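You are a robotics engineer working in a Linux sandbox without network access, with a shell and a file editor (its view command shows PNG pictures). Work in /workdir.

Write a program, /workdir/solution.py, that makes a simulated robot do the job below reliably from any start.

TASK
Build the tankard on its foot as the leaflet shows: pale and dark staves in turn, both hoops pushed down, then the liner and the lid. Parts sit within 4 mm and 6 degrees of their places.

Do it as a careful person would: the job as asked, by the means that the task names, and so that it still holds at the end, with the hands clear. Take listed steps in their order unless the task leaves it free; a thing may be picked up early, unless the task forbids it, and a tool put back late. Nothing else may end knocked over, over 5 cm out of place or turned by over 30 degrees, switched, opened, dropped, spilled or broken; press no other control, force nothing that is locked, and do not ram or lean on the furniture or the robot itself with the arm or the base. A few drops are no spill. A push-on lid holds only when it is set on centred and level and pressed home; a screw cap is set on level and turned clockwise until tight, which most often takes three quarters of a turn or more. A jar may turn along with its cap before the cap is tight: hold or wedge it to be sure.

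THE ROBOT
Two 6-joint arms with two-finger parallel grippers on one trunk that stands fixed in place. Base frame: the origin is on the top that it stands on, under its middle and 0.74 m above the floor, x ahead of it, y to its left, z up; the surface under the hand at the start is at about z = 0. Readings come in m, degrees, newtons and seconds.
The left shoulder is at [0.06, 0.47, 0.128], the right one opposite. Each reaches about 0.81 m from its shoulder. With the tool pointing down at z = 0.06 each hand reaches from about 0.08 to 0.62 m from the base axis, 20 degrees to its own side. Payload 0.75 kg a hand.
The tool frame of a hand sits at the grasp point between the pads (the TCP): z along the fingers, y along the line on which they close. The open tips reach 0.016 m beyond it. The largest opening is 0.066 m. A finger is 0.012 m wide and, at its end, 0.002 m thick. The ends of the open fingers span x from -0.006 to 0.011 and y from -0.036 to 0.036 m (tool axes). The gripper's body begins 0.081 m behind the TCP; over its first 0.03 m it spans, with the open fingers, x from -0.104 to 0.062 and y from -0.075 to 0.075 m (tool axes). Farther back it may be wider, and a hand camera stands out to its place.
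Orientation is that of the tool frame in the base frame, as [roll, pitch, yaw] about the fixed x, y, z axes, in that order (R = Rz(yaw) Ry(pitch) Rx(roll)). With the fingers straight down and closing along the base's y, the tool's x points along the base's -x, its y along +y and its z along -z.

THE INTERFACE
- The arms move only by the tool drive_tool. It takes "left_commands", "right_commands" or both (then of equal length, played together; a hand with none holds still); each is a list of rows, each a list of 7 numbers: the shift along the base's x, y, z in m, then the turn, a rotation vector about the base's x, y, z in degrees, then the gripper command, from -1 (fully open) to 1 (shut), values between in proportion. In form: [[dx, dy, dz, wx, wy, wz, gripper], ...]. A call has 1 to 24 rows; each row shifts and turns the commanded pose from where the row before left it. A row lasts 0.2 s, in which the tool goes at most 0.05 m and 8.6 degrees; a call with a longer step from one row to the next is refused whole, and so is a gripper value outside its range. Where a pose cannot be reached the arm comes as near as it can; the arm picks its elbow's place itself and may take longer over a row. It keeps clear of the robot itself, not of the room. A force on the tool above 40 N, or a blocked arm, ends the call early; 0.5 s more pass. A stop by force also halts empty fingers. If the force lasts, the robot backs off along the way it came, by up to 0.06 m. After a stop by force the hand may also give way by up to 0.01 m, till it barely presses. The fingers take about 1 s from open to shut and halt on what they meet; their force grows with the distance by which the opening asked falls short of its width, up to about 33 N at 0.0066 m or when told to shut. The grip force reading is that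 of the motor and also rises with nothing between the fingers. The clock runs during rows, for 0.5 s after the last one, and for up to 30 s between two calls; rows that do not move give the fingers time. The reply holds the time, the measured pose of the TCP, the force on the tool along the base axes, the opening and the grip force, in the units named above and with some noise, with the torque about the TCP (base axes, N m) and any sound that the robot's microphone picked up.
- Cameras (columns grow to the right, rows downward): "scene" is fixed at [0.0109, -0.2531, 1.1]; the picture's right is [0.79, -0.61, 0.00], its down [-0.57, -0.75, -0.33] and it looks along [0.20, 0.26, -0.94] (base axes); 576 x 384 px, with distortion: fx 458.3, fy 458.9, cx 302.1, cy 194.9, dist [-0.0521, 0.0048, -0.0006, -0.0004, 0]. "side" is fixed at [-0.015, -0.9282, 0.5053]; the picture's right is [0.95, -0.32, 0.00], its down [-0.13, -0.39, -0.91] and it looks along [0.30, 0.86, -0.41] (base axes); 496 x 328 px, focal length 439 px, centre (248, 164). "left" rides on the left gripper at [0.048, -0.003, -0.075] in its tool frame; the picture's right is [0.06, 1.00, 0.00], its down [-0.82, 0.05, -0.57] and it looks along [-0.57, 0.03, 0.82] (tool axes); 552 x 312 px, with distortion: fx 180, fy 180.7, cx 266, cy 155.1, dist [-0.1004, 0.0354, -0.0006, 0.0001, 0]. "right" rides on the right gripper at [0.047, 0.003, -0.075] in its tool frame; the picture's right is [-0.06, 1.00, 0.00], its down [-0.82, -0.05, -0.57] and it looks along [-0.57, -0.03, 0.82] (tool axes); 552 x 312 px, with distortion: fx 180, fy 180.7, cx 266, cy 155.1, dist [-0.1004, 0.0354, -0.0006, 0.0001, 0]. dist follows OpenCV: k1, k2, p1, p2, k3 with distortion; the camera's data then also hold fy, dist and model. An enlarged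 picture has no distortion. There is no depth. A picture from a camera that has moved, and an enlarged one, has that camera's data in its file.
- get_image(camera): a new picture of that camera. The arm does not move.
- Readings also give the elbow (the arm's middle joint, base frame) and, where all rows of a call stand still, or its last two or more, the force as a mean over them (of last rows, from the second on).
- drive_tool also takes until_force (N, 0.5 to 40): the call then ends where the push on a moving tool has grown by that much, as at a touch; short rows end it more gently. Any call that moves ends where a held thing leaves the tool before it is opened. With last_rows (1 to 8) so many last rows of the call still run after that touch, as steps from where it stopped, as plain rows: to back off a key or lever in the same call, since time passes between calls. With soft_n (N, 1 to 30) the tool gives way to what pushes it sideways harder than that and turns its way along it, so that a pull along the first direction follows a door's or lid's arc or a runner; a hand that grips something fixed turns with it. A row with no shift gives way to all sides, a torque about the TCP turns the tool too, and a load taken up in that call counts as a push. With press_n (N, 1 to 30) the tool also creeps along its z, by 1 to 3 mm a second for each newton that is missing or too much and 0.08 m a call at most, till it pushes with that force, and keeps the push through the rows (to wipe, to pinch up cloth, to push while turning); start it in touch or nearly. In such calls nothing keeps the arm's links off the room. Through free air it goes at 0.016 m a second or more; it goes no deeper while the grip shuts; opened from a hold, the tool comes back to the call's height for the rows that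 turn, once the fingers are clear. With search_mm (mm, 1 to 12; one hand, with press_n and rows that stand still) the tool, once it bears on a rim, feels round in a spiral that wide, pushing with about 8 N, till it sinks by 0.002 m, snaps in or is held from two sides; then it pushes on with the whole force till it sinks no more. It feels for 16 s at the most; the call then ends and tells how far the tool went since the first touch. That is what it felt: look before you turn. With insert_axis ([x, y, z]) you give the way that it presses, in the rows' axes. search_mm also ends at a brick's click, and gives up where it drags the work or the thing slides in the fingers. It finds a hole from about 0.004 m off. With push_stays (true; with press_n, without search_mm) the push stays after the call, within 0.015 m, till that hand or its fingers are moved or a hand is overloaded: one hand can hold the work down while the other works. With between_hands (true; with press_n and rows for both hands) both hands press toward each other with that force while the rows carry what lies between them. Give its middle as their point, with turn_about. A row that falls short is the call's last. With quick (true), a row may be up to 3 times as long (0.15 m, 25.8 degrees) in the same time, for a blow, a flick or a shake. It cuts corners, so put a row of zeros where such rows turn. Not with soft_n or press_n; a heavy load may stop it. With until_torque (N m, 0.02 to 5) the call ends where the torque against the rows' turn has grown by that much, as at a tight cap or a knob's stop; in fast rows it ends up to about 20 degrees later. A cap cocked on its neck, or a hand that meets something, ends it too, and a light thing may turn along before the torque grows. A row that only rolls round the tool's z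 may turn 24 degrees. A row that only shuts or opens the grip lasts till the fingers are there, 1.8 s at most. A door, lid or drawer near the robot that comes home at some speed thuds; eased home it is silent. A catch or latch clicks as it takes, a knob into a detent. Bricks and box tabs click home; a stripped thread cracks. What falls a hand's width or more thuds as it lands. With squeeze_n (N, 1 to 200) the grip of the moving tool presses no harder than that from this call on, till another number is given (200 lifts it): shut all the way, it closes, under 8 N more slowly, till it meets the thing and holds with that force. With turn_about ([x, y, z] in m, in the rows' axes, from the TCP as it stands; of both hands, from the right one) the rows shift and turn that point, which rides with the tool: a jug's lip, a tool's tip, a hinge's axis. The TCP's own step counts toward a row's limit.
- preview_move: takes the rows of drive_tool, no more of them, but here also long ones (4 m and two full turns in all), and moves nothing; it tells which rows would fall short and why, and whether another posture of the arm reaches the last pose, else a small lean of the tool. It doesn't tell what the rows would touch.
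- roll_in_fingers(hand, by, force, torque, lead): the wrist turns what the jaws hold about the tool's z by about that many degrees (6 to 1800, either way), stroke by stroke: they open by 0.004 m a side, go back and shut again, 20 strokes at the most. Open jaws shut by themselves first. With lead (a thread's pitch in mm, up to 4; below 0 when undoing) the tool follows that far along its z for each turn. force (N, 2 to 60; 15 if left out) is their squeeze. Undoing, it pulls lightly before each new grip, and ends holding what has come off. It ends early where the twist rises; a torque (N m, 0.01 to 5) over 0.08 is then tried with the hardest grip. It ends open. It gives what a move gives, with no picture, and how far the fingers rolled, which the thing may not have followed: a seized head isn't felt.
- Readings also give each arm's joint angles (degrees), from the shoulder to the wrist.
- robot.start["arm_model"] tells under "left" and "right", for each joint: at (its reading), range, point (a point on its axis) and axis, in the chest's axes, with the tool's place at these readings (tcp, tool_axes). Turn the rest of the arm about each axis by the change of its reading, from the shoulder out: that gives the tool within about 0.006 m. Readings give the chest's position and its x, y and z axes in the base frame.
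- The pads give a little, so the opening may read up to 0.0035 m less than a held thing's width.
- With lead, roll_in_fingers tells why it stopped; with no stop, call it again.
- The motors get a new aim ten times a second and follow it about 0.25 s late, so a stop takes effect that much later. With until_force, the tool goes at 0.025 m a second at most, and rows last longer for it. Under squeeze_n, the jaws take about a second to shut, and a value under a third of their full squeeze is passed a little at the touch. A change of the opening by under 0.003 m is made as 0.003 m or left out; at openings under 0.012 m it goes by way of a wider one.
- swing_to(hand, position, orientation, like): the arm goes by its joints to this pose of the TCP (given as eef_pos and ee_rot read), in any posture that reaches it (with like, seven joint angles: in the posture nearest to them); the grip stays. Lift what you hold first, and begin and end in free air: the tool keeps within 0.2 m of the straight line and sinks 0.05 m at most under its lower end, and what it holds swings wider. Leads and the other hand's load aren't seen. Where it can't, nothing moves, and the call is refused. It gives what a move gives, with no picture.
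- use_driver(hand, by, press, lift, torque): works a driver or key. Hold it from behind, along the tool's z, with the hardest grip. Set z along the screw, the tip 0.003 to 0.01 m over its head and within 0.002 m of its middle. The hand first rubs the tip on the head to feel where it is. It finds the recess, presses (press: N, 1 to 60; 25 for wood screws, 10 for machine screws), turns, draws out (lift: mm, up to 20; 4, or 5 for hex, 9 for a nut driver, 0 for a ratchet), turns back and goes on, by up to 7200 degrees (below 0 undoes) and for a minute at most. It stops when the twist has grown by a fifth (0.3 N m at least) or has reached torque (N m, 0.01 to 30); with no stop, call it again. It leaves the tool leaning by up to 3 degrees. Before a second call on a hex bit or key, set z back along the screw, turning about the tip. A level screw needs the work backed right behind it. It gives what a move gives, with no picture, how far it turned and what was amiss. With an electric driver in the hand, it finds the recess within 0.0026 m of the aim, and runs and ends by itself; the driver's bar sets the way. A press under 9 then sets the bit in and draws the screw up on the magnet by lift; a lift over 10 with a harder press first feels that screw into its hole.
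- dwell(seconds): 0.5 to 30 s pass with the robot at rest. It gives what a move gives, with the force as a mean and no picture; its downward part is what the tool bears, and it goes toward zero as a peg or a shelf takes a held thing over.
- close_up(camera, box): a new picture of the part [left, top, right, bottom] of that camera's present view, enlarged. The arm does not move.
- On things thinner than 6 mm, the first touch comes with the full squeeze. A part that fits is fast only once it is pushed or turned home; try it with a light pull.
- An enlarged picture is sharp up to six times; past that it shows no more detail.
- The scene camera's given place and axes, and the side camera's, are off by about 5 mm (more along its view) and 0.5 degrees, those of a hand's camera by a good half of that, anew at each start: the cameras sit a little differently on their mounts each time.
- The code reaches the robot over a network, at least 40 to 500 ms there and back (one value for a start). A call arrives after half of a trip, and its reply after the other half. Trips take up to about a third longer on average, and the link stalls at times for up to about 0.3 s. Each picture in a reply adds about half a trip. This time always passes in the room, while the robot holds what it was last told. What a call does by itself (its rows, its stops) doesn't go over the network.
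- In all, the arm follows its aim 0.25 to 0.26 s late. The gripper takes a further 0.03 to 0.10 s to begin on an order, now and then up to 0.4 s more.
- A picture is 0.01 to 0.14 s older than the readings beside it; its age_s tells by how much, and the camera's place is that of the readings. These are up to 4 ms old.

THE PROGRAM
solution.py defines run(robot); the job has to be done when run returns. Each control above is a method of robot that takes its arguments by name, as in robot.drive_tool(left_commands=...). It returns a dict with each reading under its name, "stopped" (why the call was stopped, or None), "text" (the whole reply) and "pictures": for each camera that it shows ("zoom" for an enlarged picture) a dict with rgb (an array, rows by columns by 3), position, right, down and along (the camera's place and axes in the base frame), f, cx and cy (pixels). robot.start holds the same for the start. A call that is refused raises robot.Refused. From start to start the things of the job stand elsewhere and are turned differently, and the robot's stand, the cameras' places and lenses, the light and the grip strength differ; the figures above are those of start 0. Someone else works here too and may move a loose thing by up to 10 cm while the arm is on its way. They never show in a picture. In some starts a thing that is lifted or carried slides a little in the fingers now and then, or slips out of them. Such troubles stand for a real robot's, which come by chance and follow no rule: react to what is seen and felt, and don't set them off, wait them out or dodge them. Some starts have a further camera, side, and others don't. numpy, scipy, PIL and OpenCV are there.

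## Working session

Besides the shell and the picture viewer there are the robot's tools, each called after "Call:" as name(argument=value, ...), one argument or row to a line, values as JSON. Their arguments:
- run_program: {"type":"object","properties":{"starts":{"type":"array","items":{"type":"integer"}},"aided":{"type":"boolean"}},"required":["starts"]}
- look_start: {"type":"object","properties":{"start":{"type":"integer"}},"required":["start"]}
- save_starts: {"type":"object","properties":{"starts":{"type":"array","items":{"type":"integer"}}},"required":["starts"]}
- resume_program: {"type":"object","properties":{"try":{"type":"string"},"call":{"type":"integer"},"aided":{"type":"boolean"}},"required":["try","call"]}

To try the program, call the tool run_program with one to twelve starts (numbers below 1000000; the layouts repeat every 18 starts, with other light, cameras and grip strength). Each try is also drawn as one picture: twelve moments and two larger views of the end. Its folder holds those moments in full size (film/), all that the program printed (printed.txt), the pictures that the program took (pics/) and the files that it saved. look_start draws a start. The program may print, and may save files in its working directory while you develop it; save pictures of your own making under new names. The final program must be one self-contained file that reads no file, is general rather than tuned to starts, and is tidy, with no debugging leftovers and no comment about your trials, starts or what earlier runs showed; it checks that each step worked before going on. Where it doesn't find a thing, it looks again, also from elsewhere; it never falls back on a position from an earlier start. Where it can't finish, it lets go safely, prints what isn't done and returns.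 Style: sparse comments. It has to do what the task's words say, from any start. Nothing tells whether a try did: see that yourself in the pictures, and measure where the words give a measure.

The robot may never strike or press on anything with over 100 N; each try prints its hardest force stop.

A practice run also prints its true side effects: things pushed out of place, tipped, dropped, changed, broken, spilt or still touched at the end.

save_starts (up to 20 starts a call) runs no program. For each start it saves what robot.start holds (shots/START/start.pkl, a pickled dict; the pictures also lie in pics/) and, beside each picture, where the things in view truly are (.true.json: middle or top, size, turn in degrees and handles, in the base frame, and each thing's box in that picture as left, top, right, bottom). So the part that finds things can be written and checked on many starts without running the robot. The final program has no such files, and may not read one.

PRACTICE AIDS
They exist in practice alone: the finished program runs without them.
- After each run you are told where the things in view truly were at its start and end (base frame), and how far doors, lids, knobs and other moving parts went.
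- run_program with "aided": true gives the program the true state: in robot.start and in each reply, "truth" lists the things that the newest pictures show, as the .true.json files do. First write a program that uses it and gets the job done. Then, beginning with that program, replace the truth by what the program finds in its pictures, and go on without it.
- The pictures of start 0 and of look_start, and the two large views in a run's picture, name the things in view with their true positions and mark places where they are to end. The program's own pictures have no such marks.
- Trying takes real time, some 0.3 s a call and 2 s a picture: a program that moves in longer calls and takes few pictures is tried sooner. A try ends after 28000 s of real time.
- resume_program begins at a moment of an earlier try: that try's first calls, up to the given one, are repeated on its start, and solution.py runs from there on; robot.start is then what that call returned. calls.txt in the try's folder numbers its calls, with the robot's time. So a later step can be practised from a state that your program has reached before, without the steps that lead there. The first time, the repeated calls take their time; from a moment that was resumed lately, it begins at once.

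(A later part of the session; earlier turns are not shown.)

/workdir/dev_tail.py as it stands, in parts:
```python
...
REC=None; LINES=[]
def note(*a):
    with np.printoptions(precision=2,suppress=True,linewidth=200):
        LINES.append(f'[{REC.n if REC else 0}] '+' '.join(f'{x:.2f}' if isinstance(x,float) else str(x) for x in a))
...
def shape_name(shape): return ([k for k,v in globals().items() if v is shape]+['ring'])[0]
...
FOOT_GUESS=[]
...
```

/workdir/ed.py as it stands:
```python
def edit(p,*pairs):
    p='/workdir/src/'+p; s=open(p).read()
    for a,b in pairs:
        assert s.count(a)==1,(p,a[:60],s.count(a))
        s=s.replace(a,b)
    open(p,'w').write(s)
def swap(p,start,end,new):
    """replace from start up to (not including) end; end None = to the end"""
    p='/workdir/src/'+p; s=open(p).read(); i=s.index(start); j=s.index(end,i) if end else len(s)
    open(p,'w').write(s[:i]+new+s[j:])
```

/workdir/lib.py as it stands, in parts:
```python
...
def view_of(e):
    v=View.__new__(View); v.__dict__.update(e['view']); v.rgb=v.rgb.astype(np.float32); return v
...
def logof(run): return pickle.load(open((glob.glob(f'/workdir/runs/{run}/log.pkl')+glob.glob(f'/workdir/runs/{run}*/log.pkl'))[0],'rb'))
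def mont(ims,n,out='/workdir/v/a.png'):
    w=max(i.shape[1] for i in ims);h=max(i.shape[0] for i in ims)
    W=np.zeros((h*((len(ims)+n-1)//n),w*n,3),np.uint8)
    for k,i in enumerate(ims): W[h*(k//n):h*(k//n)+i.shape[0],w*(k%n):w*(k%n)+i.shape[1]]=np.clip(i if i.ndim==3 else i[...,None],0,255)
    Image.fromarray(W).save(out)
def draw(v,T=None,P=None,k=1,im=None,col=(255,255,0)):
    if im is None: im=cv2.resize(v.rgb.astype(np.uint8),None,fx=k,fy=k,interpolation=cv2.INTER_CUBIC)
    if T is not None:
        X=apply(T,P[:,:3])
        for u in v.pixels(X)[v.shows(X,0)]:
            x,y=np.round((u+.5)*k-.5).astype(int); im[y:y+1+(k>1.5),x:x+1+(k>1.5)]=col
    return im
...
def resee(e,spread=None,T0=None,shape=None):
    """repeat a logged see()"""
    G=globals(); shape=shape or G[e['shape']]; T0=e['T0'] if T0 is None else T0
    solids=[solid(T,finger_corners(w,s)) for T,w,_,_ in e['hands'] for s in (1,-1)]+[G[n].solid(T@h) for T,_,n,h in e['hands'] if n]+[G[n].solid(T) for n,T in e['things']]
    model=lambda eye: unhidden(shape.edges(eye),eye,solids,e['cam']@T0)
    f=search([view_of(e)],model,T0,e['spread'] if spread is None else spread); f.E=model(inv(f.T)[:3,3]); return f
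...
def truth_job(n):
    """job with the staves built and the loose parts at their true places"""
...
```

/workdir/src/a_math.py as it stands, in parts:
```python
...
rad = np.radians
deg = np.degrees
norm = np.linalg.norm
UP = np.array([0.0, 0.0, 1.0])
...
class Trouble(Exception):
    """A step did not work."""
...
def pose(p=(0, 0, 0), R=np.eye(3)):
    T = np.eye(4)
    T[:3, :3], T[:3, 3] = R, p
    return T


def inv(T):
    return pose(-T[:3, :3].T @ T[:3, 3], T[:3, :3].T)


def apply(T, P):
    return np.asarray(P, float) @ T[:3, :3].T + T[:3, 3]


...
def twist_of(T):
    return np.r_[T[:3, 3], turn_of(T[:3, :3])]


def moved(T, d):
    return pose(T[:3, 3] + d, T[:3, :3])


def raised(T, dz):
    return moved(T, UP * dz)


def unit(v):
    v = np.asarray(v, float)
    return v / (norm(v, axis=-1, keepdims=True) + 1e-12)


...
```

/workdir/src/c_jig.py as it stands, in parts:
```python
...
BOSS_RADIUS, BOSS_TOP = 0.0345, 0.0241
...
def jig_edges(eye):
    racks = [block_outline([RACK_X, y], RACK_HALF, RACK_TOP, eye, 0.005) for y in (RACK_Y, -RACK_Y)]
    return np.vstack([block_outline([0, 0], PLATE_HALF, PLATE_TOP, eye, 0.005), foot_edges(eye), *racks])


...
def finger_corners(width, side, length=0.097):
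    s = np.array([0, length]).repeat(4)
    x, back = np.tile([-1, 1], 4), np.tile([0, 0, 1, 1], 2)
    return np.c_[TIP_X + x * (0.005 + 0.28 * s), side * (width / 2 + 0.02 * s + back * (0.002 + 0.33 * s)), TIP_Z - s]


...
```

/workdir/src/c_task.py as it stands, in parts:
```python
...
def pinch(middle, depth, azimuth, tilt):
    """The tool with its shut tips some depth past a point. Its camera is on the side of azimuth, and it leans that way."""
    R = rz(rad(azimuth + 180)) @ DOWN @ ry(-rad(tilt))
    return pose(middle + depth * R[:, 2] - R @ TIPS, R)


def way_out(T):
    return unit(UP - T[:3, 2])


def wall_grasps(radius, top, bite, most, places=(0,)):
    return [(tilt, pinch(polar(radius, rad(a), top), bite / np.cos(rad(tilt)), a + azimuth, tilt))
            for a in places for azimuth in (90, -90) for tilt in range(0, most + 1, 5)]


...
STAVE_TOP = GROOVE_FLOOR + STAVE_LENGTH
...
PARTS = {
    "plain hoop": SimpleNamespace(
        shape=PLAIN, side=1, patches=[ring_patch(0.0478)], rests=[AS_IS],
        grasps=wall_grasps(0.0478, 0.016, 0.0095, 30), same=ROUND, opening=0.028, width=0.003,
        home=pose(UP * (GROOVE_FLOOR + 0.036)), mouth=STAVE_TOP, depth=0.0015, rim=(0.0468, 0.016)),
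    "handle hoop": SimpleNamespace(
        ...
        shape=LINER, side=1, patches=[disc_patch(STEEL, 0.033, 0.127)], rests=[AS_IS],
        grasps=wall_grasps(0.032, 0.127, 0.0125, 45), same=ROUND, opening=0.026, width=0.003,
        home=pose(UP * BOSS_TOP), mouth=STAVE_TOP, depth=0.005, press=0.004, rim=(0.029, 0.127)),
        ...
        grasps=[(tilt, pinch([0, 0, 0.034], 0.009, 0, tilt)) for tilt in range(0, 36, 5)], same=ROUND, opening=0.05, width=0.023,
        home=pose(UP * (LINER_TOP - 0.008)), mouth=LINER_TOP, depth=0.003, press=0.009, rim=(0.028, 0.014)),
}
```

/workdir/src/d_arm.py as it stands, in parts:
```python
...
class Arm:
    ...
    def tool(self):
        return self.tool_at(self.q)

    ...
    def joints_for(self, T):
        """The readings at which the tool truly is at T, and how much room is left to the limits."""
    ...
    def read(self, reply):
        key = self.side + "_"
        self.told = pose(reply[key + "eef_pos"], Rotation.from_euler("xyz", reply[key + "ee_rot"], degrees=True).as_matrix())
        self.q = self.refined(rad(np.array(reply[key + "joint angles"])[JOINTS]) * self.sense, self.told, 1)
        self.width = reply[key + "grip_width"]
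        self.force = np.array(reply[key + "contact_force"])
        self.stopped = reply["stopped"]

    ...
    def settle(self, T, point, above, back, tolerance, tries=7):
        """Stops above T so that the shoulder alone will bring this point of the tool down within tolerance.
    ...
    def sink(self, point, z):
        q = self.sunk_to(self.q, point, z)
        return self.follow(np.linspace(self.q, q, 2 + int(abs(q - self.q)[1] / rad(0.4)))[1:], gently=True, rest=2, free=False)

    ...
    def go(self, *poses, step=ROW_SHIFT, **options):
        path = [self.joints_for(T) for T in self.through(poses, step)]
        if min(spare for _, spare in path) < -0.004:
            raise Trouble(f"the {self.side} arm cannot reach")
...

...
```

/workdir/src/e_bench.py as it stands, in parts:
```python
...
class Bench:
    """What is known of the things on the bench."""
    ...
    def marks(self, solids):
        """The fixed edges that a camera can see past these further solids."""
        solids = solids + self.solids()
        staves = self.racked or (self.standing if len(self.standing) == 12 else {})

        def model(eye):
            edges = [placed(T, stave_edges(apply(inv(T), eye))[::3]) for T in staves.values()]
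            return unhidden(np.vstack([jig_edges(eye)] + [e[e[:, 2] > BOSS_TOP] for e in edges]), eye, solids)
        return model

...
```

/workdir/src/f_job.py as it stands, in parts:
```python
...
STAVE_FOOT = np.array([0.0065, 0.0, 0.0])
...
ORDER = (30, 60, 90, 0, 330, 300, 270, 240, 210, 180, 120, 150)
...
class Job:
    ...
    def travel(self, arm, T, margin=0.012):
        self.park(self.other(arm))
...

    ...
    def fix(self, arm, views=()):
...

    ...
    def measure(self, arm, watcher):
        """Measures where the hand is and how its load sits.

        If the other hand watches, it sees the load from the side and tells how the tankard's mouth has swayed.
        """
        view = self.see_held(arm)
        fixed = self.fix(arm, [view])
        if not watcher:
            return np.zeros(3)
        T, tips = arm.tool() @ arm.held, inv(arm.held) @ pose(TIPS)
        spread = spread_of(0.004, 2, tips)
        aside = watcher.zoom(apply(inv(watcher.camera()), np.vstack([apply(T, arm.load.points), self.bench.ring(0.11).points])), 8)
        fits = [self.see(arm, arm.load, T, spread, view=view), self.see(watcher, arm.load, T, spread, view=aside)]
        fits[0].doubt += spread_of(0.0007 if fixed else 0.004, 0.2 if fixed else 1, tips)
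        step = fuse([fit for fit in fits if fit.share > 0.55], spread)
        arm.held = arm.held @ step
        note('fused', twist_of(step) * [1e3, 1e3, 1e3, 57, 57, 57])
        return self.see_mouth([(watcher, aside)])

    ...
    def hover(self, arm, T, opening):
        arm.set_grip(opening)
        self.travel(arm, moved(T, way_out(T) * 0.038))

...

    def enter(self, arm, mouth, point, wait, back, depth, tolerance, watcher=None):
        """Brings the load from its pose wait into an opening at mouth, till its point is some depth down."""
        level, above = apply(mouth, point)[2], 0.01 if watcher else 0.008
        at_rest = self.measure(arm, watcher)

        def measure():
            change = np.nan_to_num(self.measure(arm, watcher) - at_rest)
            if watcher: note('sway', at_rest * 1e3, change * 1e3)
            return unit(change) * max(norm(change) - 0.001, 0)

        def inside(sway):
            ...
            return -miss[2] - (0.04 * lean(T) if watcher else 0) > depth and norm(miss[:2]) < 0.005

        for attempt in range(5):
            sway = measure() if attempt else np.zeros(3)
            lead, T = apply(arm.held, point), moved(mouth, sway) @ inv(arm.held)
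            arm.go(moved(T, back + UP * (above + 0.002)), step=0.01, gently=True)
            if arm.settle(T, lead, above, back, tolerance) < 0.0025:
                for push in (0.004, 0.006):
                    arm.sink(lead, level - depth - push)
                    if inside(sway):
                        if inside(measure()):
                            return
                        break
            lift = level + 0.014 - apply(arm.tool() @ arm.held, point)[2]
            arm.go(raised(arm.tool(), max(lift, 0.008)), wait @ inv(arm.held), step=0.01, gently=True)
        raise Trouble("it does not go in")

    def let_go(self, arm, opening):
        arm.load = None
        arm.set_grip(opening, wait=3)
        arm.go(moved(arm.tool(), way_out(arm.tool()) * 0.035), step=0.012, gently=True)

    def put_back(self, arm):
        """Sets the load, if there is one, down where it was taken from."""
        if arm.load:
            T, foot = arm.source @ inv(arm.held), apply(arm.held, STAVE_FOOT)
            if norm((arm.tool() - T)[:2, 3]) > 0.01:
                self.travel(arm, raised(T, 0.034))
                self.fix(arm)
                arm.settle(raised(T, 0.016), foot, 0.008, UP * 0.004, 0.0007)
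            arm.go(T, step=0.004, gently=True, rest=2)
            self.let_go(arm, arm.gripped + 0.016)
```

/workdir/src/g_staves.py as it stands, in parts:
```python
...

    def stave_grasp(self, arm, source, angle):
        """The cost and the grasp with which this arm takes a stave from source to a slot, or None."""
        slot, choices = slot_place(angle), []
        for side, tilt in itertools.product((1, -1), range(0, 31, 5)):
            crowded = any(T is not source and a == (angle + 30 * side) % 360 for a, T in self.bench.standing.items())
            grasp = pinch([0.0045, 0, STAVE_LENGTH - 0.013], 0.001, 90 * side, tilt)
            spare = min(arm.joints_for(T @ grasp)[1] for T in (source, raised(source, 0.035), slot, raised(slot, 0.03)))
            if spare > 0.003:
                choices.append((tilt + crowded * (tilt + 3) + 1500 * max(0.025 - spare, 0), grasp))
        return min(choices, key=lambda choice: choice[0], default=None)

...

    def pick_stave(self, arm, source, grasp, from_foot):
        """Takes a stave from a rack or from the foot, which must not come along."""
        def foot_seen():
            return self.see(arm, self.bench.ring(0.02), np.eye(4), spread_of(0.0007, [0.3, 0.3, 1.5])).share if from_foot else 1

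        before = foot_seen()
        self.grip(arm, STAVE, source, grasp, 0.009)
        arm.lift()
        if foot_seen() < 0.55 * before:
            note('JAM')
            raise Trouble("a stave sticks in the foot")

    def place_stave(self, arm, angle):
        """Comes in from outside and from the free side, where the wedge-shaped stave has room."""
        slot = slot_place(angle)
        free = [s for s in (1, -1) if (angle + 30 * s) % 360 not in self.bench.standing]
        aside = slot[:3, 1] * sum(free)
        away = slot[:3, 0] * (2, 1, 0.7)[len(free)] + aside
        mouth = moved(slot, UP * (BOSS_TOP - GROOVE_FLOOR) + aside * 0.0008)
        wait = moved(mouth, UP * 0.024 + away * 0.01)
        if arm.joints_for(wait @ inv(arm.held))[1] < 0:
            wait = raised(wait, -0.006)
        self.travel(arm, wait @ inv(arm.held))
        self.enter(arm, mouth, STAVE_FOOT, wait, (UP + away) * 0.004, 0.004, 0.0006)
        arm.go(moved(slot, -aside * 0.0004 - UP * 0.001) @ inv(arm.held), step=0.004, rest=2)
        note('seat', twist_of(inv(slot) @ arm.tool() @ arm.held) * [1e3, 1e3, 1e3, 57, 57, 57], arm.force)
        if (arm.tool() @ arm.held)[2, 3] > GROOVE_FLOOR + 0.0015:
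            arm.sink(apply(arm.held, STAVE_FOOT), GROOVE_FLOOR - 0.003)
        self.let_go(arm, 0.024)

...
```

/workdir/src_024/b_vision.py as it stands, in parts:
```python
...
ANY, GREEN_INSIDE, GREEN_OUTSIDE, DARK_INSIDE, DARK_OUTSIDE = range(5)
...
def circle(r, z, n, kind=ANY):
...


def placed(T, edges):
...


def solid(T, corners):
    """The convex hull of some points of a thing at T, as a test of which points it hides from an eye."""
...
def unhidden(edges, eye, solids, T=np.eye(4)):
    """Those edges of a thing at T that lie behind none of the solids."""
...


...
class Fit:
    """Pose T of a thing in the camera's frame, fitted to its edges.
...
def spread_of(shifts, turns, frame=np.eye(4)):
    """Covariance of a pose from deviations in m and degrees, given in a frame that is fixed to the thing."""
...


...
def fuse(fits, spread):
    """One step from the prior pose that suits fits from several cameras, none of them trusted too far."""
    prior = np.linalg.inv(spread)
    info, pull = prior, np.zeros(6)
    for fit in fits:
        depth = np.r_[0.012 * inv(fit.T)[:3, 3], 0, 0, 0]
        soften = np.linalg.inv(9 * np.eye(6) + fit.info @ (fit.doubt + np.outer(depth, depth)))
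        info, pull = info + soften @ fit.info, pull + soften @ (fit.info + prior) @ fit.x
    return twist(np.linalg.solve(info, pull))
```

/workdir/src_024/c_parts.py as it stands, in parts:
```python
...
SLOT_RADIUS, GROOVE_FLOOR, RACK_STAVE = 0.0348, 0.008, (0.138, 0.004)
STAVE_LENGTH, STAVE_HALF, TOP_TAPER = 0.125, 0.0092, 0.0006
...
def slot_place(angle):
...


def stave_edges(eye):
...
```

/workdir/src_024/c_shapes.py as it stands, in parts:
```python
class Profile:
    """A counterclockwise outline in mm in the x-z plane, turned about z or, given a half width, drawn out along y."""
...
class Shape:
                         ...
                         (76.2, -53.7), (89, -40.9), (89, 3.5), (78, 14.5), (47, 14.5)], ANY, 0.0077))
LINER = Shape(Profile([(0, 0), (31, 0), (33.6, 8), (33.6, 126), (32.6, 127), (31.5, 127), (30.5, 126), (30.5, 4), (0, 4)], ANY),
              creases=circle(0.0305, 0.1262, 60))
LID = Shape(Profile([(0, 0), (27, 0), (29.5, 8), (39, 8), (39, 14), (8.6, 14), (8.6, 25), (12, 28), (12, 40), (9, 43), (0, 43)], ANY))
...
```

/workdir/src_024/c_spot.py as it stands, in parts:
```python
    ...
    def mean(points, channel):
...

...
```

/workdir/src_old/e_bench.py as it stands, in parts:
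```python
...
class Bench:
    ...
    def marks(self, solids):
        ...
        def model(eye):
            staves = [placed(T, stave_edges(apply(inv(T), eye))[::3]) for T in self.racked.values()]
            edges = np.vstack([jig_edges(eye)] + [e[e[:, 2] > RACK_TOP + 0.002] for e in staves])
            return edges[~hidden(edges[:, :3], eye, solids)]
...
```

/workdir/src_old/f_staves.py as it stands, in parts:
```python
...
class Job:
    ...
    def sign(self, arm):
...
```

View /workdir/v/a.png

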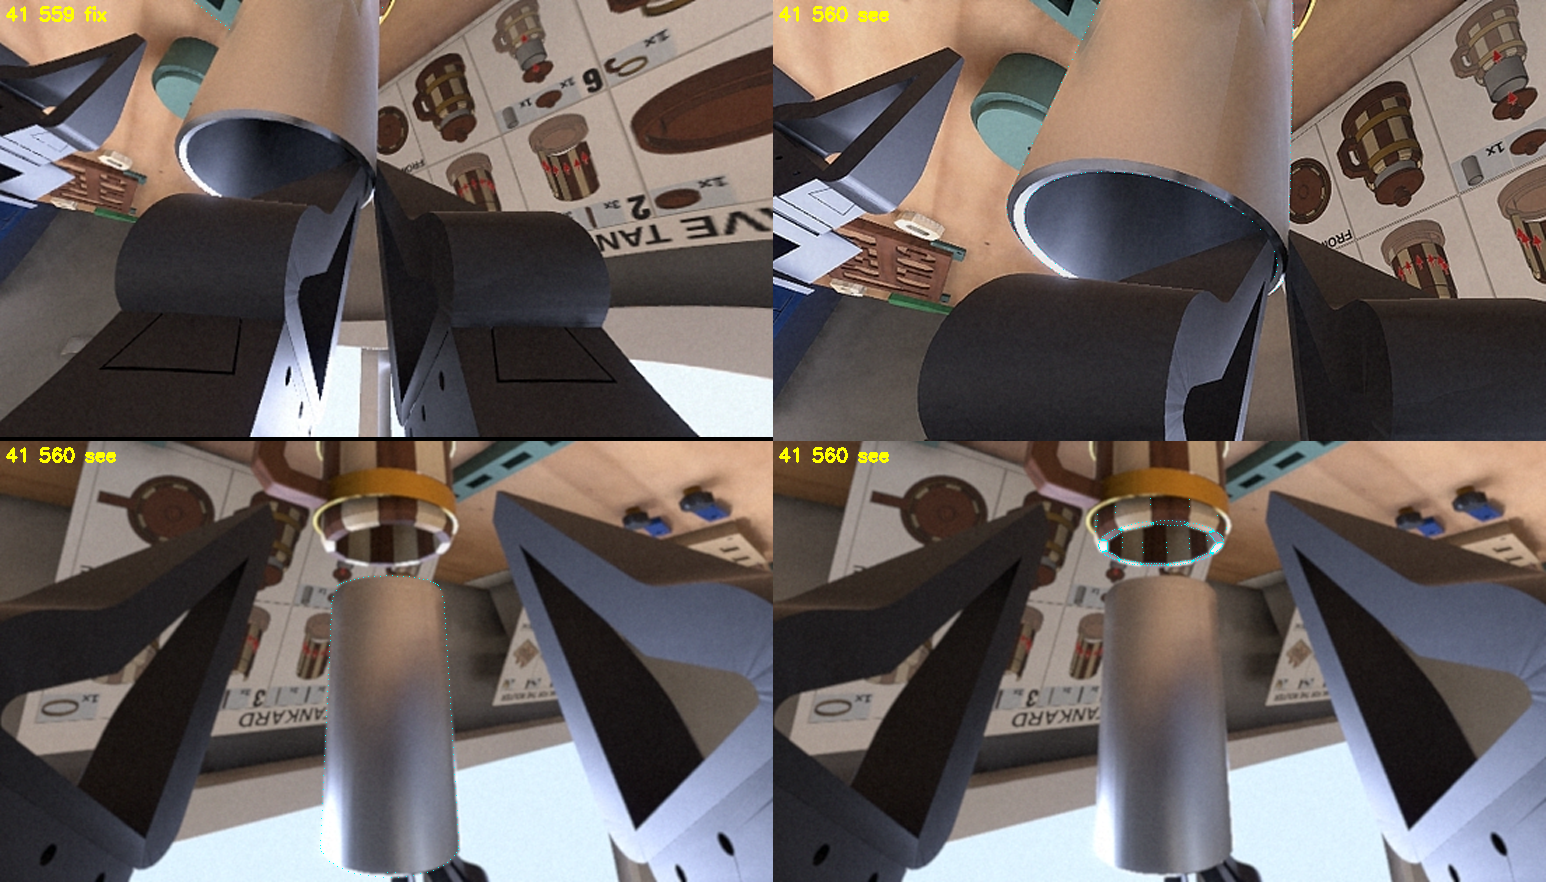

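```bash
cd /workdir && export OMP_NUM_THREADS=1
cat > t28.py <<'E'
from lib import *
import re,sys
B=Bench(np.eye(4)); B.racked={}; B.standing={a:slot_place(a) for a in ORDER}
def marks(solids,top):
    def model(eye):
        edges=[placed(T,stave_edges(apply(inv(T),eye))[::3]) for T in B.standing.values()]
        return unhidden(np.vstack([jig_edges(eye)]+[e[(e[:,2]>BOSS_TOP)&(e[:,2]<top)] for e in edges]),eye,solids)
    return model
for s in (38,41,43,44,46,49,50,51):
    run=f'027_start{s}'; L=logof(run); lines=open(f'runs/{run}/log.txt').read().split('\n')
    k=[i for i,l in enumerate(lines) if 'INSPECT lid' in l][0]; n=int(lines[k][1:].split(']')[0])
    truth=lines[k+1].split('tankard')[1][:18]
    sees=[e for e in L if e['n']==n and e['tag']=='see'][:2]; fixes=[e for e in L if e['n']<n and e['tag']=='fix'][-2:]
    out=[]
    for top in (0.2,0.06,0.0):
        fits=[]; cs=[]
        spread=spread_of([0.004,0.004,0.004],3,pose(LID.top)); home=PARTS['lid'].home
        for e in sees:
            f=min(fixes,key=lambda f:norm((f['cam']-e['cam'])[:3,3]))
            solids=[solid(T,finger_corners(w,s)) for T,w,_,_ in e['hands'] for s in (1,-1)]+[globals()[n].solid(T) for n,T in e['things']]
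            F=Fit([view_of(f)],marks(solids,top),inv(f['cam']),spread_of(0.0015,0.4),(4,3,2,1.5))
            cam=inv(F.T)@inv(f['cam'])@e['cam']; cs.append(F.count)
            g=resee(e,spread,inv(cam)@home); g.doubt=spread_of(0.0005,0.5); fits.append(g)
        T=home@fuse(fits,spread); out.append(f"{cs} {np.round((apply(T,LID.middle)-apply(home,LID.middle))*1e3,1)}")
    print(s,truth,*out)
E
python3 t28.py
```

```text
38  [  2.   0. 165.]  [380, 332] [0.8 0.5 0.1] [276, 248] [1.7 0.  0.3] [251, 227] [1.9 0.1 0.2]
41  [  4.  -3. 165.]  [386, 304] [ 2.7 -0.8  0.4] [268, 242] [ 3.8 -2.2  0.6] [243, 226] [ 4.  -2.5  0.5]
43  [  1.  -2. 165.]  [364, 336] [ 0.2 -1.2  0.2] [271, 239] [ 1.1 -2.1  0.2] [251, 227] [ 0.9 -2.5  0.3]
44  [  2.   0. 165.]  [367, 344] [0.8 0.4 0.4] [275, 239] [1.2 0.1 0.3] [253, 225] [ 1.2 -0.2  0.3]
46  [  3.  -2. 165.]  [363, 327] [ 0.9 -0.8  0.3] [271, 247] [ 2.2 -1.9  0.4] [244, 233] [ 2.3 -2.1  0.3]
49  [  3.  -1. 165.]  [392, 342] [ 1.5 -0.1  0.3] [274, 245] [ 2.3 -0.4  0.2] [249, 230] [ 2.4 -0.5  0.2]
50  [  3.  -2. 165.]  [343, 309] [1.3 0.3 0.1] [248, 237] [ 2.8 -1.4  0. ] [231, 229] [ 2.5 -1.7  0.2]
51  [  4.  -5. 165.]  [316, 268] [ 4.5 -4.2  0.2] [244, 227] [ 3.8 -4.8  0.9] [226, 221] [ 3.7 -5.2  1. ]
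```

```bash
cd /workdir && export OMP_NUM_THREADS=1 && cat > t29.py <<'E'
from lib import *
B=Bench(np.eye(4))
for s in (38,41,43,44,46,49,50,51):
    run=f'027_start{s}'; L=logof(run); out=[]; done=set()
    for i,e in enumerate(L):
        if e['tag']=='fix' and L[i-1]['tag']=='see' and L[i-1]['n']==e['n']-1 and (sh:=L[i-1]['shape']) in('PLAIN','HANDLED','LINER','LID') and sh not in done and L[i+1]['tag']=='see':
            done.add(sh); z=L[i-1]; P=z['cam']@z['T']
            solids=[solid(T,finger_corners(w,s)) for T,w,_,_ in z['hands'] for s in (1,-1)]+[globals()[n].solid(T) for n,T in z['things']]+[globals()[sh].solid(P)]
            F=Fit([view_of(e)],lambda eye:unhidden(jig_edges(eye),eye,solids),inv(e['cam']),spread_of(0.002,0.4,e['cam']),(4,3,2,1.5))
            G=Fit([view_of(e)],lambda eye:e['E'],inv(e['cam']),spread_of(0.002,0.4,e['cam']),(2,1.5))
            p=P[:3,3]; d=apply(inv(F.T)@inv(e['cam']),p)-p
            out.append(f"{sh[:3]} {G.count}>{F.count} {np.round(d*1e3,1)}")
    print(s,*out)
E
python3 t29.py
```

```text
38 PLA 239>114 [-0.4  0.5  1.2] HAN 134>91 [0.4 0.1 0.1] LIN 5>5 [-0.  -0.2  0.1] LID 163>97 [ 0.1 -0.6  0.3]
41 PLA 347>160 [ 0.7 -0.4  0.2] HAN 151>92 [0.4 0.2 0.3] LIN 6>6 [ 0.  -0.5  0.3] LID 109>66 [ 0.5 -0.6 -0. ]
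43 PLA 336>119 [0.4 0.2 0.6] HAN 118>83 [ 0.3 -0.1  0.3] LIN 63>59 [0.1 0.5 0.9] LID 96>58 [ 0.9 -1.2  1.1]
44 PLA 307>98 [0.4 0.5 1.1] HAN 139>86 [ 0.2 -0.1  0.4] LIN 49>33 [-0.1  0.5  0.8] LID 79>56 [ 0.4  0.  -0.1]
46 PLA 223>64 [-0.1  0.2  0.5] HAN 147>96 [ 0.5 -0.1  0.2] LIN 0>0 [ 0. -0.  0.] LID 128>88 [ 0.3 -0.7  0.1]
49 PLA 282>90 [0.3 0.5 0.8] HAN 128>88 [ 0.2 -0.   0.2] LIN 97>54 [ 0.3 -0.4  0.2] LID 128>76 [ 0.8 -0.4 -0.6]
50 PLA 216>86 [ 0.2 -0.   0.7] HAN 133>101 [0.6 0.1 0. ] LIN 22>22 [ 0. -0.  0.] LID 184>140 [ 0.7 -0.6  0.2]
51 PLA 308>161 [ 0.7 -0.6  0. ] HAN 118>81 [ 0.  -0.3  0.3] LIN 87>62 [ 0.1 -0.2 -0.2] LID 111>62 [ 0.4 -0.7  0.1]
```

```bash
cd /workdir && export OMP_NUM_THREADS=1 && cat > t30.py <<'E'
from lib import *
ims=[]
for s in (38,41,43,44,46,49,50,51):
    run=f'027_start{s}'; L=logof(run); out=[]; done=set()
    for i,e in enumerate(L[:-2]):
        if e['tag']=='see' and L[i+1]['tag']=='see' and L[i+2]['tag']=='see' and L[i+2]['shape']=='ring' and e['n']==L[i+1]['n'] and (sh:=e['shape']) in('PLAIN','HANDLED','LINER','LID') and sh not in done:
            done.add(sh); w=L[i+1]; m=L[i+2]
            P0=(w['cam']@w['T0'])[:3,3]; P1=(w['cam']@w['T'])[:3,3]
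            a=unit((P0-w['cam'][:3,3])*[1,1,0]); Q=np.array([a,np.cross(UP,a),UP])
            M=apply(m['cam']@m['T'],UP*STAVE_TOP)-UP*STAVE_TOP
            out.append(f"{sh[:3]} {np.round(Q@(P1-P0)*1e3,1)} m{np.round(Q@M*1e3,1)}".replace('  ',' '))
            if sh=='LINER' and s in(38,41,46,49): ims.append(draw(view_of(w),w['T'],w['E'],2.5,col=(255,0,0))[:, 450:950])
    print(s,*out)
mont(ims,4)
E
python3 t30.py
```

```text
38 PLA [1. 1.8 1.7] m[-1.6 0.4 1. ] HAN [ 1.  0.4 -0.6] m[ 1.8 0.4 -0.6] LIN [-3.7 0.3 0.2] m[ 3.3 -0. -1.3] LID [0.2 0.3 0.1] m[ 5.7 0.1 -1.6]
41 PLA [1.2 0.4 0.2] m[-0.8 0.3 0.3] HAN [ 1.6 0.3 -0.9] m[-0.9 0.  0.7] LIN [-5.7 0.4 -0. ] m[ 5.2 -0.4 -1.7] LID [ 1.3 1.8 -1.7] m[ 5.8 -0.5 -1.6]
43 PLA [2.3 0.2 0.5] m[ 0.4 -0.4 0.1] HAN [ 0.9 1.1 -0.5] m[-2.4 0.1 0.9] LIN [-1.9 -1. -0.7] m[ 3.3 -0.1 -1.4] LID [ 2.6 1.3 -0. ] m[ 6.9 -0.5 -2. ]
44 PLA [1.5 1.3 1.4] m[-1.9 0.4 1.1] HAN [1.5 0.3 0.1] m[ 0.9 0.3 -0.2] LIN [-3.5 0.7 0.5] m[ 3.9 0.3 -1.5] LID [ 1.4 1.5 -1.4] m[ 6.8 -0.9 -2.3]
46 PLA [0.3 0.7 1.2] m[-0.6 0.  0.4] HAN [ 0. 0. -0.] m[-1.5 -0.  0.7] LIN [-5.2 0.7 -0.3] m[ 3. -0.4 -1.5] LID [ 0.2 -0.3 -0.1] m[ 6.9 0.9 -1.9]
49 PLA [1.5 0.9 0.9] m[-1.2 0.2 1.1] HAN [ 0.9 0.2 -0.2] m[-3.3 0.5 1.6] LIN [-3.8 -0.1 -0.7] m[ 3. -0.1 -0.9] LID [ 2.  0.9 -0.9] m[ 0.8 0.3 -0.2]
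50 PLA [0.8 1.1 0.7] m[-1.5 -0.3 0.6] HAN [ 1.5 1.6 -0.8] m[0.7 0.4 0. ] LIN [-4.5 -0.4 0. ] m[ 2.8 -0.6 -1.3] LID [ 1.4 1.2 -0.2] m[ 4.1 0.1 -1.1]
51 PLA [ 0.8 -0.2 0.3] m[-0.2 -0.4 0.3] HAN [ 1.3 1.5 -0.6] m[ 0.8 0.5 -0.1] LIN [-4.2 -0.4 -0.5] m[ 3. -0.6 -1.4] LID [ 1.3 1.3 -0.4] m[ 5.8 -0.4 -1.9]
```

View /workdir/v/a.png

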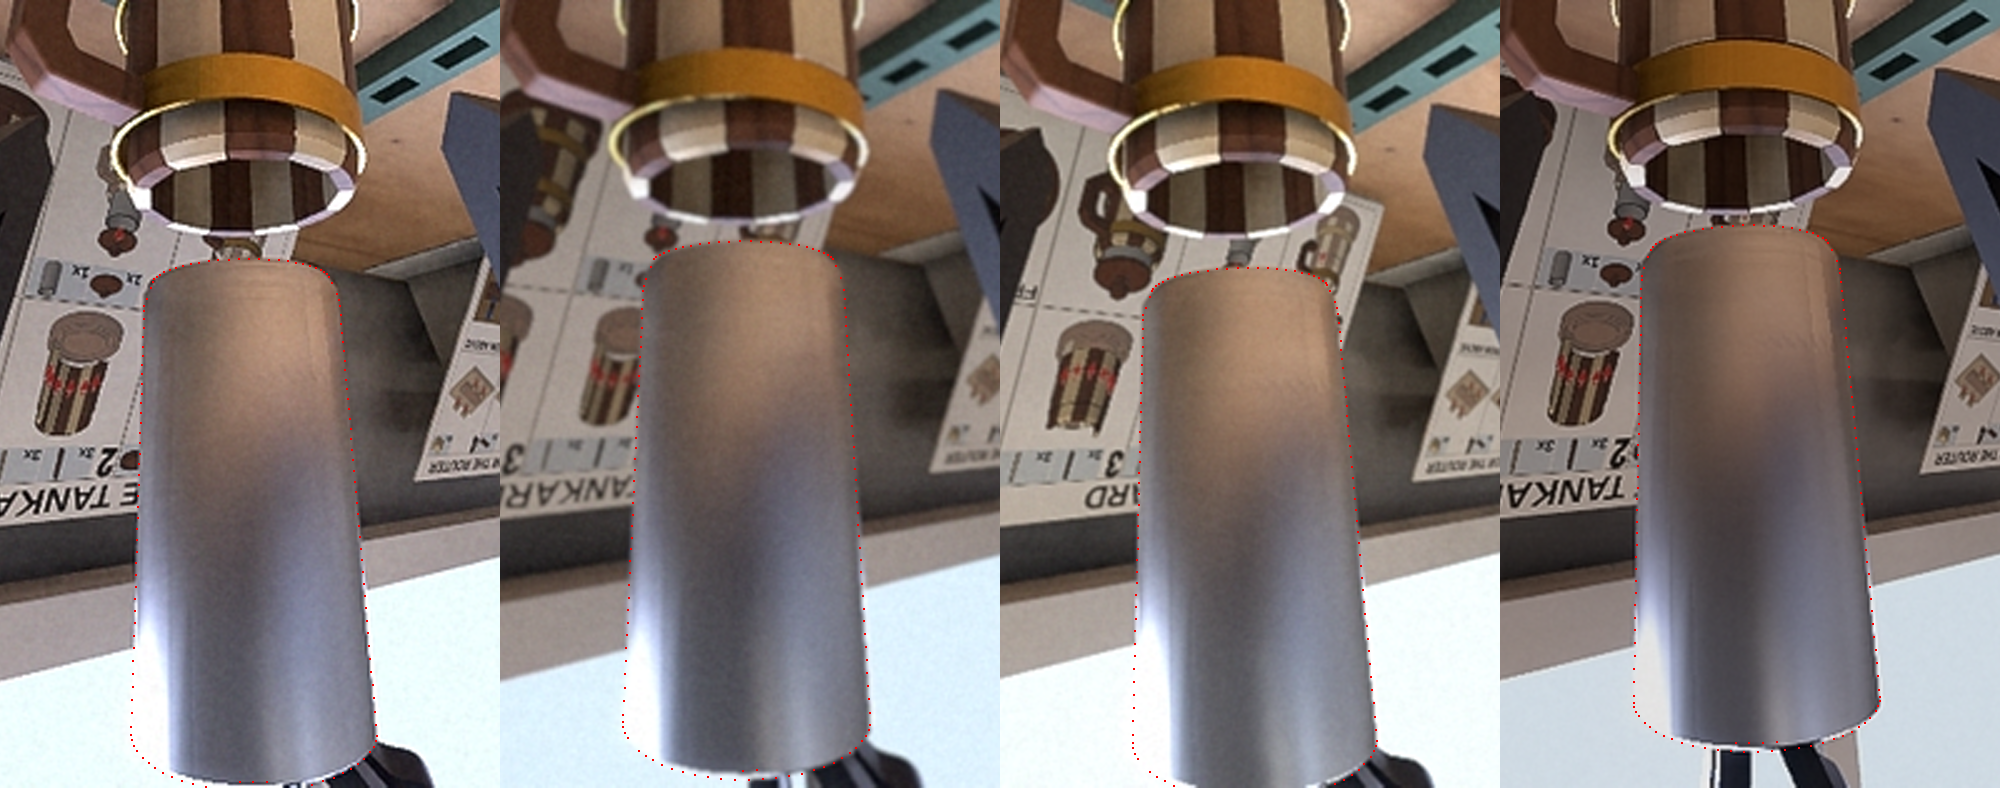

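```bash
cd /workdir && export OMP_NUM_THREADS=1 && cat > t30.py <<'E'
from lib import *
cases=[]
for s in (38,41,43,44,46,49,50,51):
    L=logof(f'027_start{s}')
    for i,e in enumerate(L[:-2]):
        if e['tag']=='see' and L[i+1]['tag']=='see' and L[i+2]['tag']=='see' and L[i+2]['shape']=='ring' and e['n']==L[i+1]['n'] and e['shape']=='LINER':
            cases.append((e,L[i+1])); break
for r,ri,h,rb in ((33.6,30.5,127,31),(34,30.5,127,31),(34,31,127,31),(34.2,31,127.5,31),(34,30.8,128,31)):
    S=Shape(Profile([(0,0),(rb,0),(r,8),(r,h-1),(r-1,h),(ri+1,h),(ri,h-1),(ri,4),(0,4)],ANY),creases=circle(ri/1000,(h-.8)/1000,60))
    out=[]
    for e,w in cases:
        f=resee(e,shape=S); P0=e['cam']@f.T; g=resee(w,T0=inv(w['cam'])@P0,shape=S); P1=w['cam']@g.T
        a=unit((P0-w['cam'])[:3,3]*[1,1,0]); Q=np.array([a,np.cross(UP,a),UP])
        out.append([f.share,g.share,*(Q@(P1-P0)[:3,3]*1e3),*(Q@(apply(P1,S.top)-apply(P0,S.top))*1e3),*(Q@(P0-e['cam']@e['T'])[:3,3]*1e3)])
    print(r,ri,h,np.mean(out,0),np.std(out,0)[2:5])
E
python3 t30.py
```

```text
33.6 30.5 127 [ 0.89  0.81 -3.95  0.36 -0.21 -4.03 -0.51 -0.22  0.    0.    0.  ] [1.09 0.92 0.42]
34 30.5 127 [ 0.84  0.81 -2.08  1.7  -0.09 -3.29  0.2  -0.1  -0.17 -1.34 -0.38] [1.03 1.04 0.43]
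34 31 127 [ 0.89  0.81 -2.34  0.82  0.21 -3.16  0.66  0.21 -0.01 -0.47 -0.66] [0.87 0.63 0.44]
34.2 31 127.5 [ 0.89  0.81 -1.17  1.47  0.49 -2.08  0.99  0.48 -0.09 -1.14 -1.33] [0.51 0.68 0.5 ]
34 30.8 128 [ 0.9   0.84 -1.38  1.41  0.63 -2.18  0.4   0.61 -0.12 -1.03 -1.52] [1.26 1.04 0.51]
```

```bash
cd /workdir && cp -r src src_027 && cat ed.py && cat > p1.py <<'E'
from ed import *
edit('src/e_bench.py',
 ("""        staves = self.racked or (self.standing if len(self.standing) == 12 else {})
""",""),
 ("for T in staves.values()]\n            return unhidden","for T in self.racked.values()]\n            return unhidden"))
edit('src/c_shapes.py',
 ("(31, 0), (33.6, 8), (33.6, 126), (32.6, 127), (31.5, 127), (30.5, 126), (30.5, 4), (0, 4)]","(31, 0), (34, 8), (34, 126), (33, 127), (32, 127), (31, 126), (31, 4), (0, 4)]"),
 ("circle(0.0305, 0.1262, 60)","circle(0.031, 0.1262, 60)"))
edit('src/b_vision.py',("0.012 * inv(fit.T)","0.03 * inv(fit.T)"))
edit('src/c_task.py',("wall_grasps(0.032, 0.127","wall_grasps(0.0325, 0.127"),("depth=0.003, press=0.009","depth=0.003, press=0.003"))
edit('src/f_job.py',
 ("spread_of(0.0007 if fixed else 0.004, 0.2 if fixed else 1, tips)","spread_of(0.0007 if fixed else 0.002, 0.2 if fixed else 0.6, tips)"),
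 ("        note('fused', twist_of(step) * [1e3, 1e3, 1e3, 57, 57, 57])\n","        note('fused', twist_of(step) * [1e3, 1e3, 1e3, 57, 57, 57], 'truth-own', versus(arm.load, T), 'truth-fused', versus(arm.load, T @ step))\n"),
 ("depth, tolerance, watcher=None):\n        \"\"\"Brings the load from its pose wait into an opening at mouth, till its point is some depth down.\"\"\"",
  "depth, tolerance, watcher=None, hidden=False):\n        \"\"\"Brings the load from its pose wait into an opening at mouth, till its point is some depth down.\n\n        A load that is hidden there is checked by the readings alone.\n        \"\"\""),
 ("""                    arm.sink(lead, level - depth - push)
                    if inside(sway):
                        if inside(measure()):
                            return
                        break
""","""                    arm.sink(apply(arm.held, point), level - depth - push)
                    if inside(sway) and (hidden or inside(measure())):
                        return
"""),
 ("""            T, foot = arm.source @ inv(arm.held), apply(arm.held, STAVE_FOOT)
            if norm((arm.tool() - T)[:2, 3]) > 0.01:
                self.travel(arm, raised(T, 0.034))
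                self.fix(arm)
                arm.settle(raised(T, 0.016), foot, 0.008, UP * 0.004, 0.0007)
            arm.go(T, step=0.004, gently=True, rest=2)
""","""            if norm((arm.tool() @ arm.held - arm.source)[:2, 3]) > 0.01:
                self.travel(arm, raised(arm.source, 0.034) @ inv(arm.held))
                with contextlib.suppress(Trouble):
                    self.measure(arm, None)
                arm.settle(raised(arm.source, 0.016) @ inv(arm.held), apply(arm.held, STAVE_FOOT), 0.008, UP * 0.004, 0.0007)
            arm.go(arm.source @ inv(arm.held), step=0.004, gently=True, rest=2)
"""))
swap('src/g_staves.py',"    def stave_grasp(","    def pick_stave(",'''    def stave_way(self, angle):
        """A stave comes in from outside and from the free side, where its wedge shape has room.

        Gives those two directions, its pose at the groove's mouth and its pose before that.
        """
        slot = slot_place(angle)
        free = [s for s in (1, -1) if (angle + 30 * s) % 360 not in self.bench.standing]
        aside = slot[:3, 1] * sum(free)
        away = slot[:3, 0] * (2, 1, 0.7)[len(free)] + aside
        mouth = moved(slot, UP * (BOSS_TOP - GROOVE_FLOOR) + aside * 0.0008)
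        return away, aside, mouth, moved(mouth, UP * 0.022 + away * 0.01)

    def stave_grasp(self, arm, source, angle, least):
        """The cost and the grasp with which this arm takes a stave from source to a slot with the least reach to spare."""
        slot, wait, choices = slot_place(angle), self.stave_way(angle)[-1], []
        for side, tilt in itertools.product((1, -1), range(0, 31, 5)):
            crowded = any(T is not source and a == (angle + 30 * side) % 360 for a, T in self.bench.standing.items())
            grasp = pinch([0.0045, 0, STAVE_LENGTH - 0.013], 0.001, 90 * side, tilt)
            poses = (clear_of(source @ grasp), raised(source @ grasp, 0.034), wait @ grasp, slot @ grasp, clear_of(slot @ grasp))
            spare = min(arm.joints_for(T)[1] for T in poses)
            if spare > least:
                choices.append((tilt + crowded * (tilt + 3) + 1500 * max(0.025 - spare, 0), grasp))
        return min(choices, key=lambda choice: choice[0], default=None)

    def plan_stave(self, angle):
        """Which stave goes to a slot, and its legs as (arm, slot, grasp). Out of reach, it waits in a free slot."""
        side = 1 if angle % 60 == 0 else -1
        arm, other = self.arms[side], self.arms[-side]
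        staves = [(12 * key[1], key, source) for key, source in self.bench.racked.items() if key[0] == side]
        for least in (0.005, 0.002, -0.001):
            plans = [(found[0] - far, key, [(arm, angle, found[1])])
                     for far, key, source in staves if (found := self.stave_grasp(arm, source, angle, least))]
            for via in set(ORDER) - set(self.bench.standing) - {angle} if not plans else ():
                second = self.stave_grasp(other, slot_place(via), angle, least)
                near = sum((via + d) % 360 in self.bench.standing for d in (30, -30))
                plans += [(first[0] + second[0] + 50 * near - far, key, [(arm, via, first[1]), (other, angle, second[1])])
                          for far, key, source in staves if second and (first := self.stave_grasp(arm, source, via, least))]
            if plans:
                note('least', least)
                return min(plans, key=lambda plan: plan[0])[1:]
        raise Trouble(f"no stave can be brought to the slot at {angle} degrees")

''')
swap('src/g_staves.py',"    def place_stave(","        arm.go(moved(slot, -aside",'''    def place_stave(self, arm, angle):
        slot, (away, aside, mouth, wait) = slot_place(angle), self.stave_way(angle)
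        behind = (angle + 30 * np.sign(inv(arm.held)[1, 0])) % 360 in self.bench.standing
        self.travel(arm, wait @ inv(arm.held))
        self.enter(arm, mouth, STAVE_FOOT, wait, (UP + away) * 0.004, 0.004, 0.0006, hidden=behind)
''')
edit('src/c_task.py',('''def wall_grasps(''','''def clear_of(T):
    return moved(T, way_out(T) * 0.036)


def wall_grasps('''))
edit('src/f_job.py',("self.travel(arm, moved(T, way_out(T) * 0.038))","self.travel(arm, clear_of(T))"),
 ("arm.go(moved(arm.tool(), way_out(arm.tool()) * 0.035), step","arm.go(clear_of(arm.tool()), step"))
E
python3 p1.py && cat >> dev_tail.py <<'E'
def versus(shape,T):
    key={'PLAIN':'plain','HANDLED':'handle','LINER':'liner','LID':'lid'}.get(shape_name(shape))
    things=getattr(REC,'truth',[]) if 'truth' in REC.start else []
    things=things['things'] if isinstance(things,dict) else things
    for t in things:
        if key and key in t['name']: return np.round((np.array(t['centre'])-np.r_[FOOT_GUESS[0],0]-apply(T,shape.middle))*1e3,1)
E
echo "def versus(*a): pass" >> lib.py
cat > t31.py <<'E'
from lib import *
import lib,sys
rng=np.random.default_rng(1); cur=[]
lib.note=lambda *a: cur.append(a[1])
for n in (1,2,0,6,13,16):
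  for rep in range(4 if n<3 else 1):
    job=truth_job(n); B=job.bench=Bench(job.bench.jig); out=[]
    for a in job.arms.values(): a.state[:6]=rad(rng.normal(size=6)*[1.5,1.5,2,2.5,2.5,2.5]) if rep else 0
    t=time.time()
    try:
      for angle in ORDER:
        key,legs=job.plan_stave(angle); del B.racked[key]; B.standing[angle]=slot_place(angle)
        for a,v,g in legs: 
            s=np.sign(g[1,0]); 
        out.append('>'.join(f"{a.side[0]}{round(deg(np.arccos(-g[2,2])))}" for a,v,g in legs)+{0.005:'',0.002:'!',-0.001:'!!'}[cur[-1]])
    except Trouble as e: out.append(str(e))
    print(n,*out,round(time.time()-t))
g=pinch([0.0045,0,0.11],0.001,90,10); print(g[1,0], apply(g,[0.048,0,-0.075]))
E
export OMP_NUM_THREADS=1; python3 t31.py
```

```text
def edit(p,*pairs):
    p='/workdir/src/'+p; s=open(p).read()
    for a,b in pairs:
        assert s.count(a)==1,(p,a[:60],s.count(a))
        s=s.replace(a,b)
    open(p,'w').write(s)
def swap(p,start,end,new):
    """replace from start up to (not including) end; end None = to the end"""
    p='/workdir/src/'+p; s=open(p).read(); i=s.index(start); j=s.index(end,i) if end else len(s)
    open(p,'w').write(s[:i]+new+s[j:])Traceback (most recent call last):
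  File "/workdir/p1.py", line 2, in <module>
    edit('src/e_bench.py',
    ~~~~^^^^^^^^^^^^^^^^^^
     ("""        staves = self.racked or (self.standing if len(self.standing) == 12 else {})
     ^^^^^^^^^^^^^^^^^^^^^^^^^^^^^^^^^^^^^^^^^^^^^^^^^^^^^^^^^^^^^^^^^^^^^^^^^^^^^^^^^^^^^^^
    """,""),
    ^^^^^^^^
     ("for T in staves.values()]\n            return unhidden","for T in self.racked.values()]\n            return unhidden"))
     ^^^^^^^^^^^^^^^^^^^^^^^^^^^^^^^^^^^^^^^^^^^^^^^^^^^^^^^^^^^^^^^^^^^^^^^^^^^^^^^^^^^^^^^^^^^^^^^^^^^^^^^^^^^^^^^^^^^^^^^^^
  File "/workdir/ed.py", line 2, in edit
    p='/workdir/src/'+p; s=open(p).read()
                           ~~~~^^^
FileNotFoundError: [Errno 2] No such file or directory: '/workdir/src/src/e_bench.py'
Traceback (most recent call last):
  File "/workdir/t31.py", line 15, in <module>
    out.append('>'.join(f"{a.side[0]}{round(deg(np.arccos(-g[2,2])))}" for a,v,g in legs)+{0.005:'',0.002:'!',-0.001:'!!'}[cur[-1]])
                                                                                                                           ~~~^^^^
IndexError: list index out of range
```

```bash
cd /workdir && sed -i "s#('src/#('#" p1.py && python3 p1.py && cat >> dev_tail.py <<'E'
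def versus(shape,T):
    key={'PLAIN':'plain','HANDLED':'handle','LINER':'liner','LID':'lid'}.get(shape_name(shape))
    things=getattr(REC,'truth',[]) if 'truth' in REC.start else []
    things=things['things'] if isinstance(things,dict) else things
    for t in things:
        if key and key in t['name']: return np.round((np.array(t['centre'])-np.r_[FOOT_GUESS[0],0]-apply(T,shape.middle))*1e3,1)
E
grep -c 'def versus' dev_tail.py lib.py; export OMP_NUM_THREADS=1; python3 t31.py
```

```text
dev_tail.py:1
lib.py:1
1 r25>l20 l5 r10>l0 l25 r15 l20>r10 r5 l15 r0 l5 l0 r15 1
1 r25>l20 l5 r10>l0 l25 r15 l20>r10 r10 l15 r0 l5 l0 r15 1
1 r25>l20 l5 r10>l0 l25 r15 l20>r10 r5 l15 r0 l5 l0 r15 1
1 r25>l20 l5 r10>l0 l25 r15 l20>r10 r5 l15 r0 l5 l0 r15 1
2 r30 l15 r15 l30 r5 l15>r0 r0 l25 r0 l15 l20>r10 r0 1
2 r30 l15 r15 l30 r5 l15>r0 r0 l25 r0 l15 l20>r10 r0 1
2 r30 l15 r15 l30 r5 l15>r0 r0 l25 r0 l15 l20>r10 r5 1
2 r30 l15 r15 l30 r5 l15>r0 r0 l25 r0 l15 l20>r10 r0 1
0 r10 l10 r10 l25 r0 l10>r0 r0 l25 r0 l10 l0 r0 1
0 r15 l10 r10 l25 r0 l10>r0 r0 l25 r0 l10 l0 r0 1
0 r10 l10 r10 l25 r0 l10>r0 r0 l25 r0 l10 l0 r0 1
0 r15 l10 r10 l25 r0 l10>r0 r0 l25 r0 l10 l0 r0 1
6 r30 l0 r25 l15 r10 l0>r0 r0 l10 r0 l0 l0 r10 1
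13 r20 l0 r30 l5 r0 l25 r0 l0 r0 l0 l0 r5 0
16 r0 l0 r0 l20 r0 l0>r0 r0 l20 r0 l5 l0 r0 1
0.984807753012208 [0.   0.06 0.19]
```

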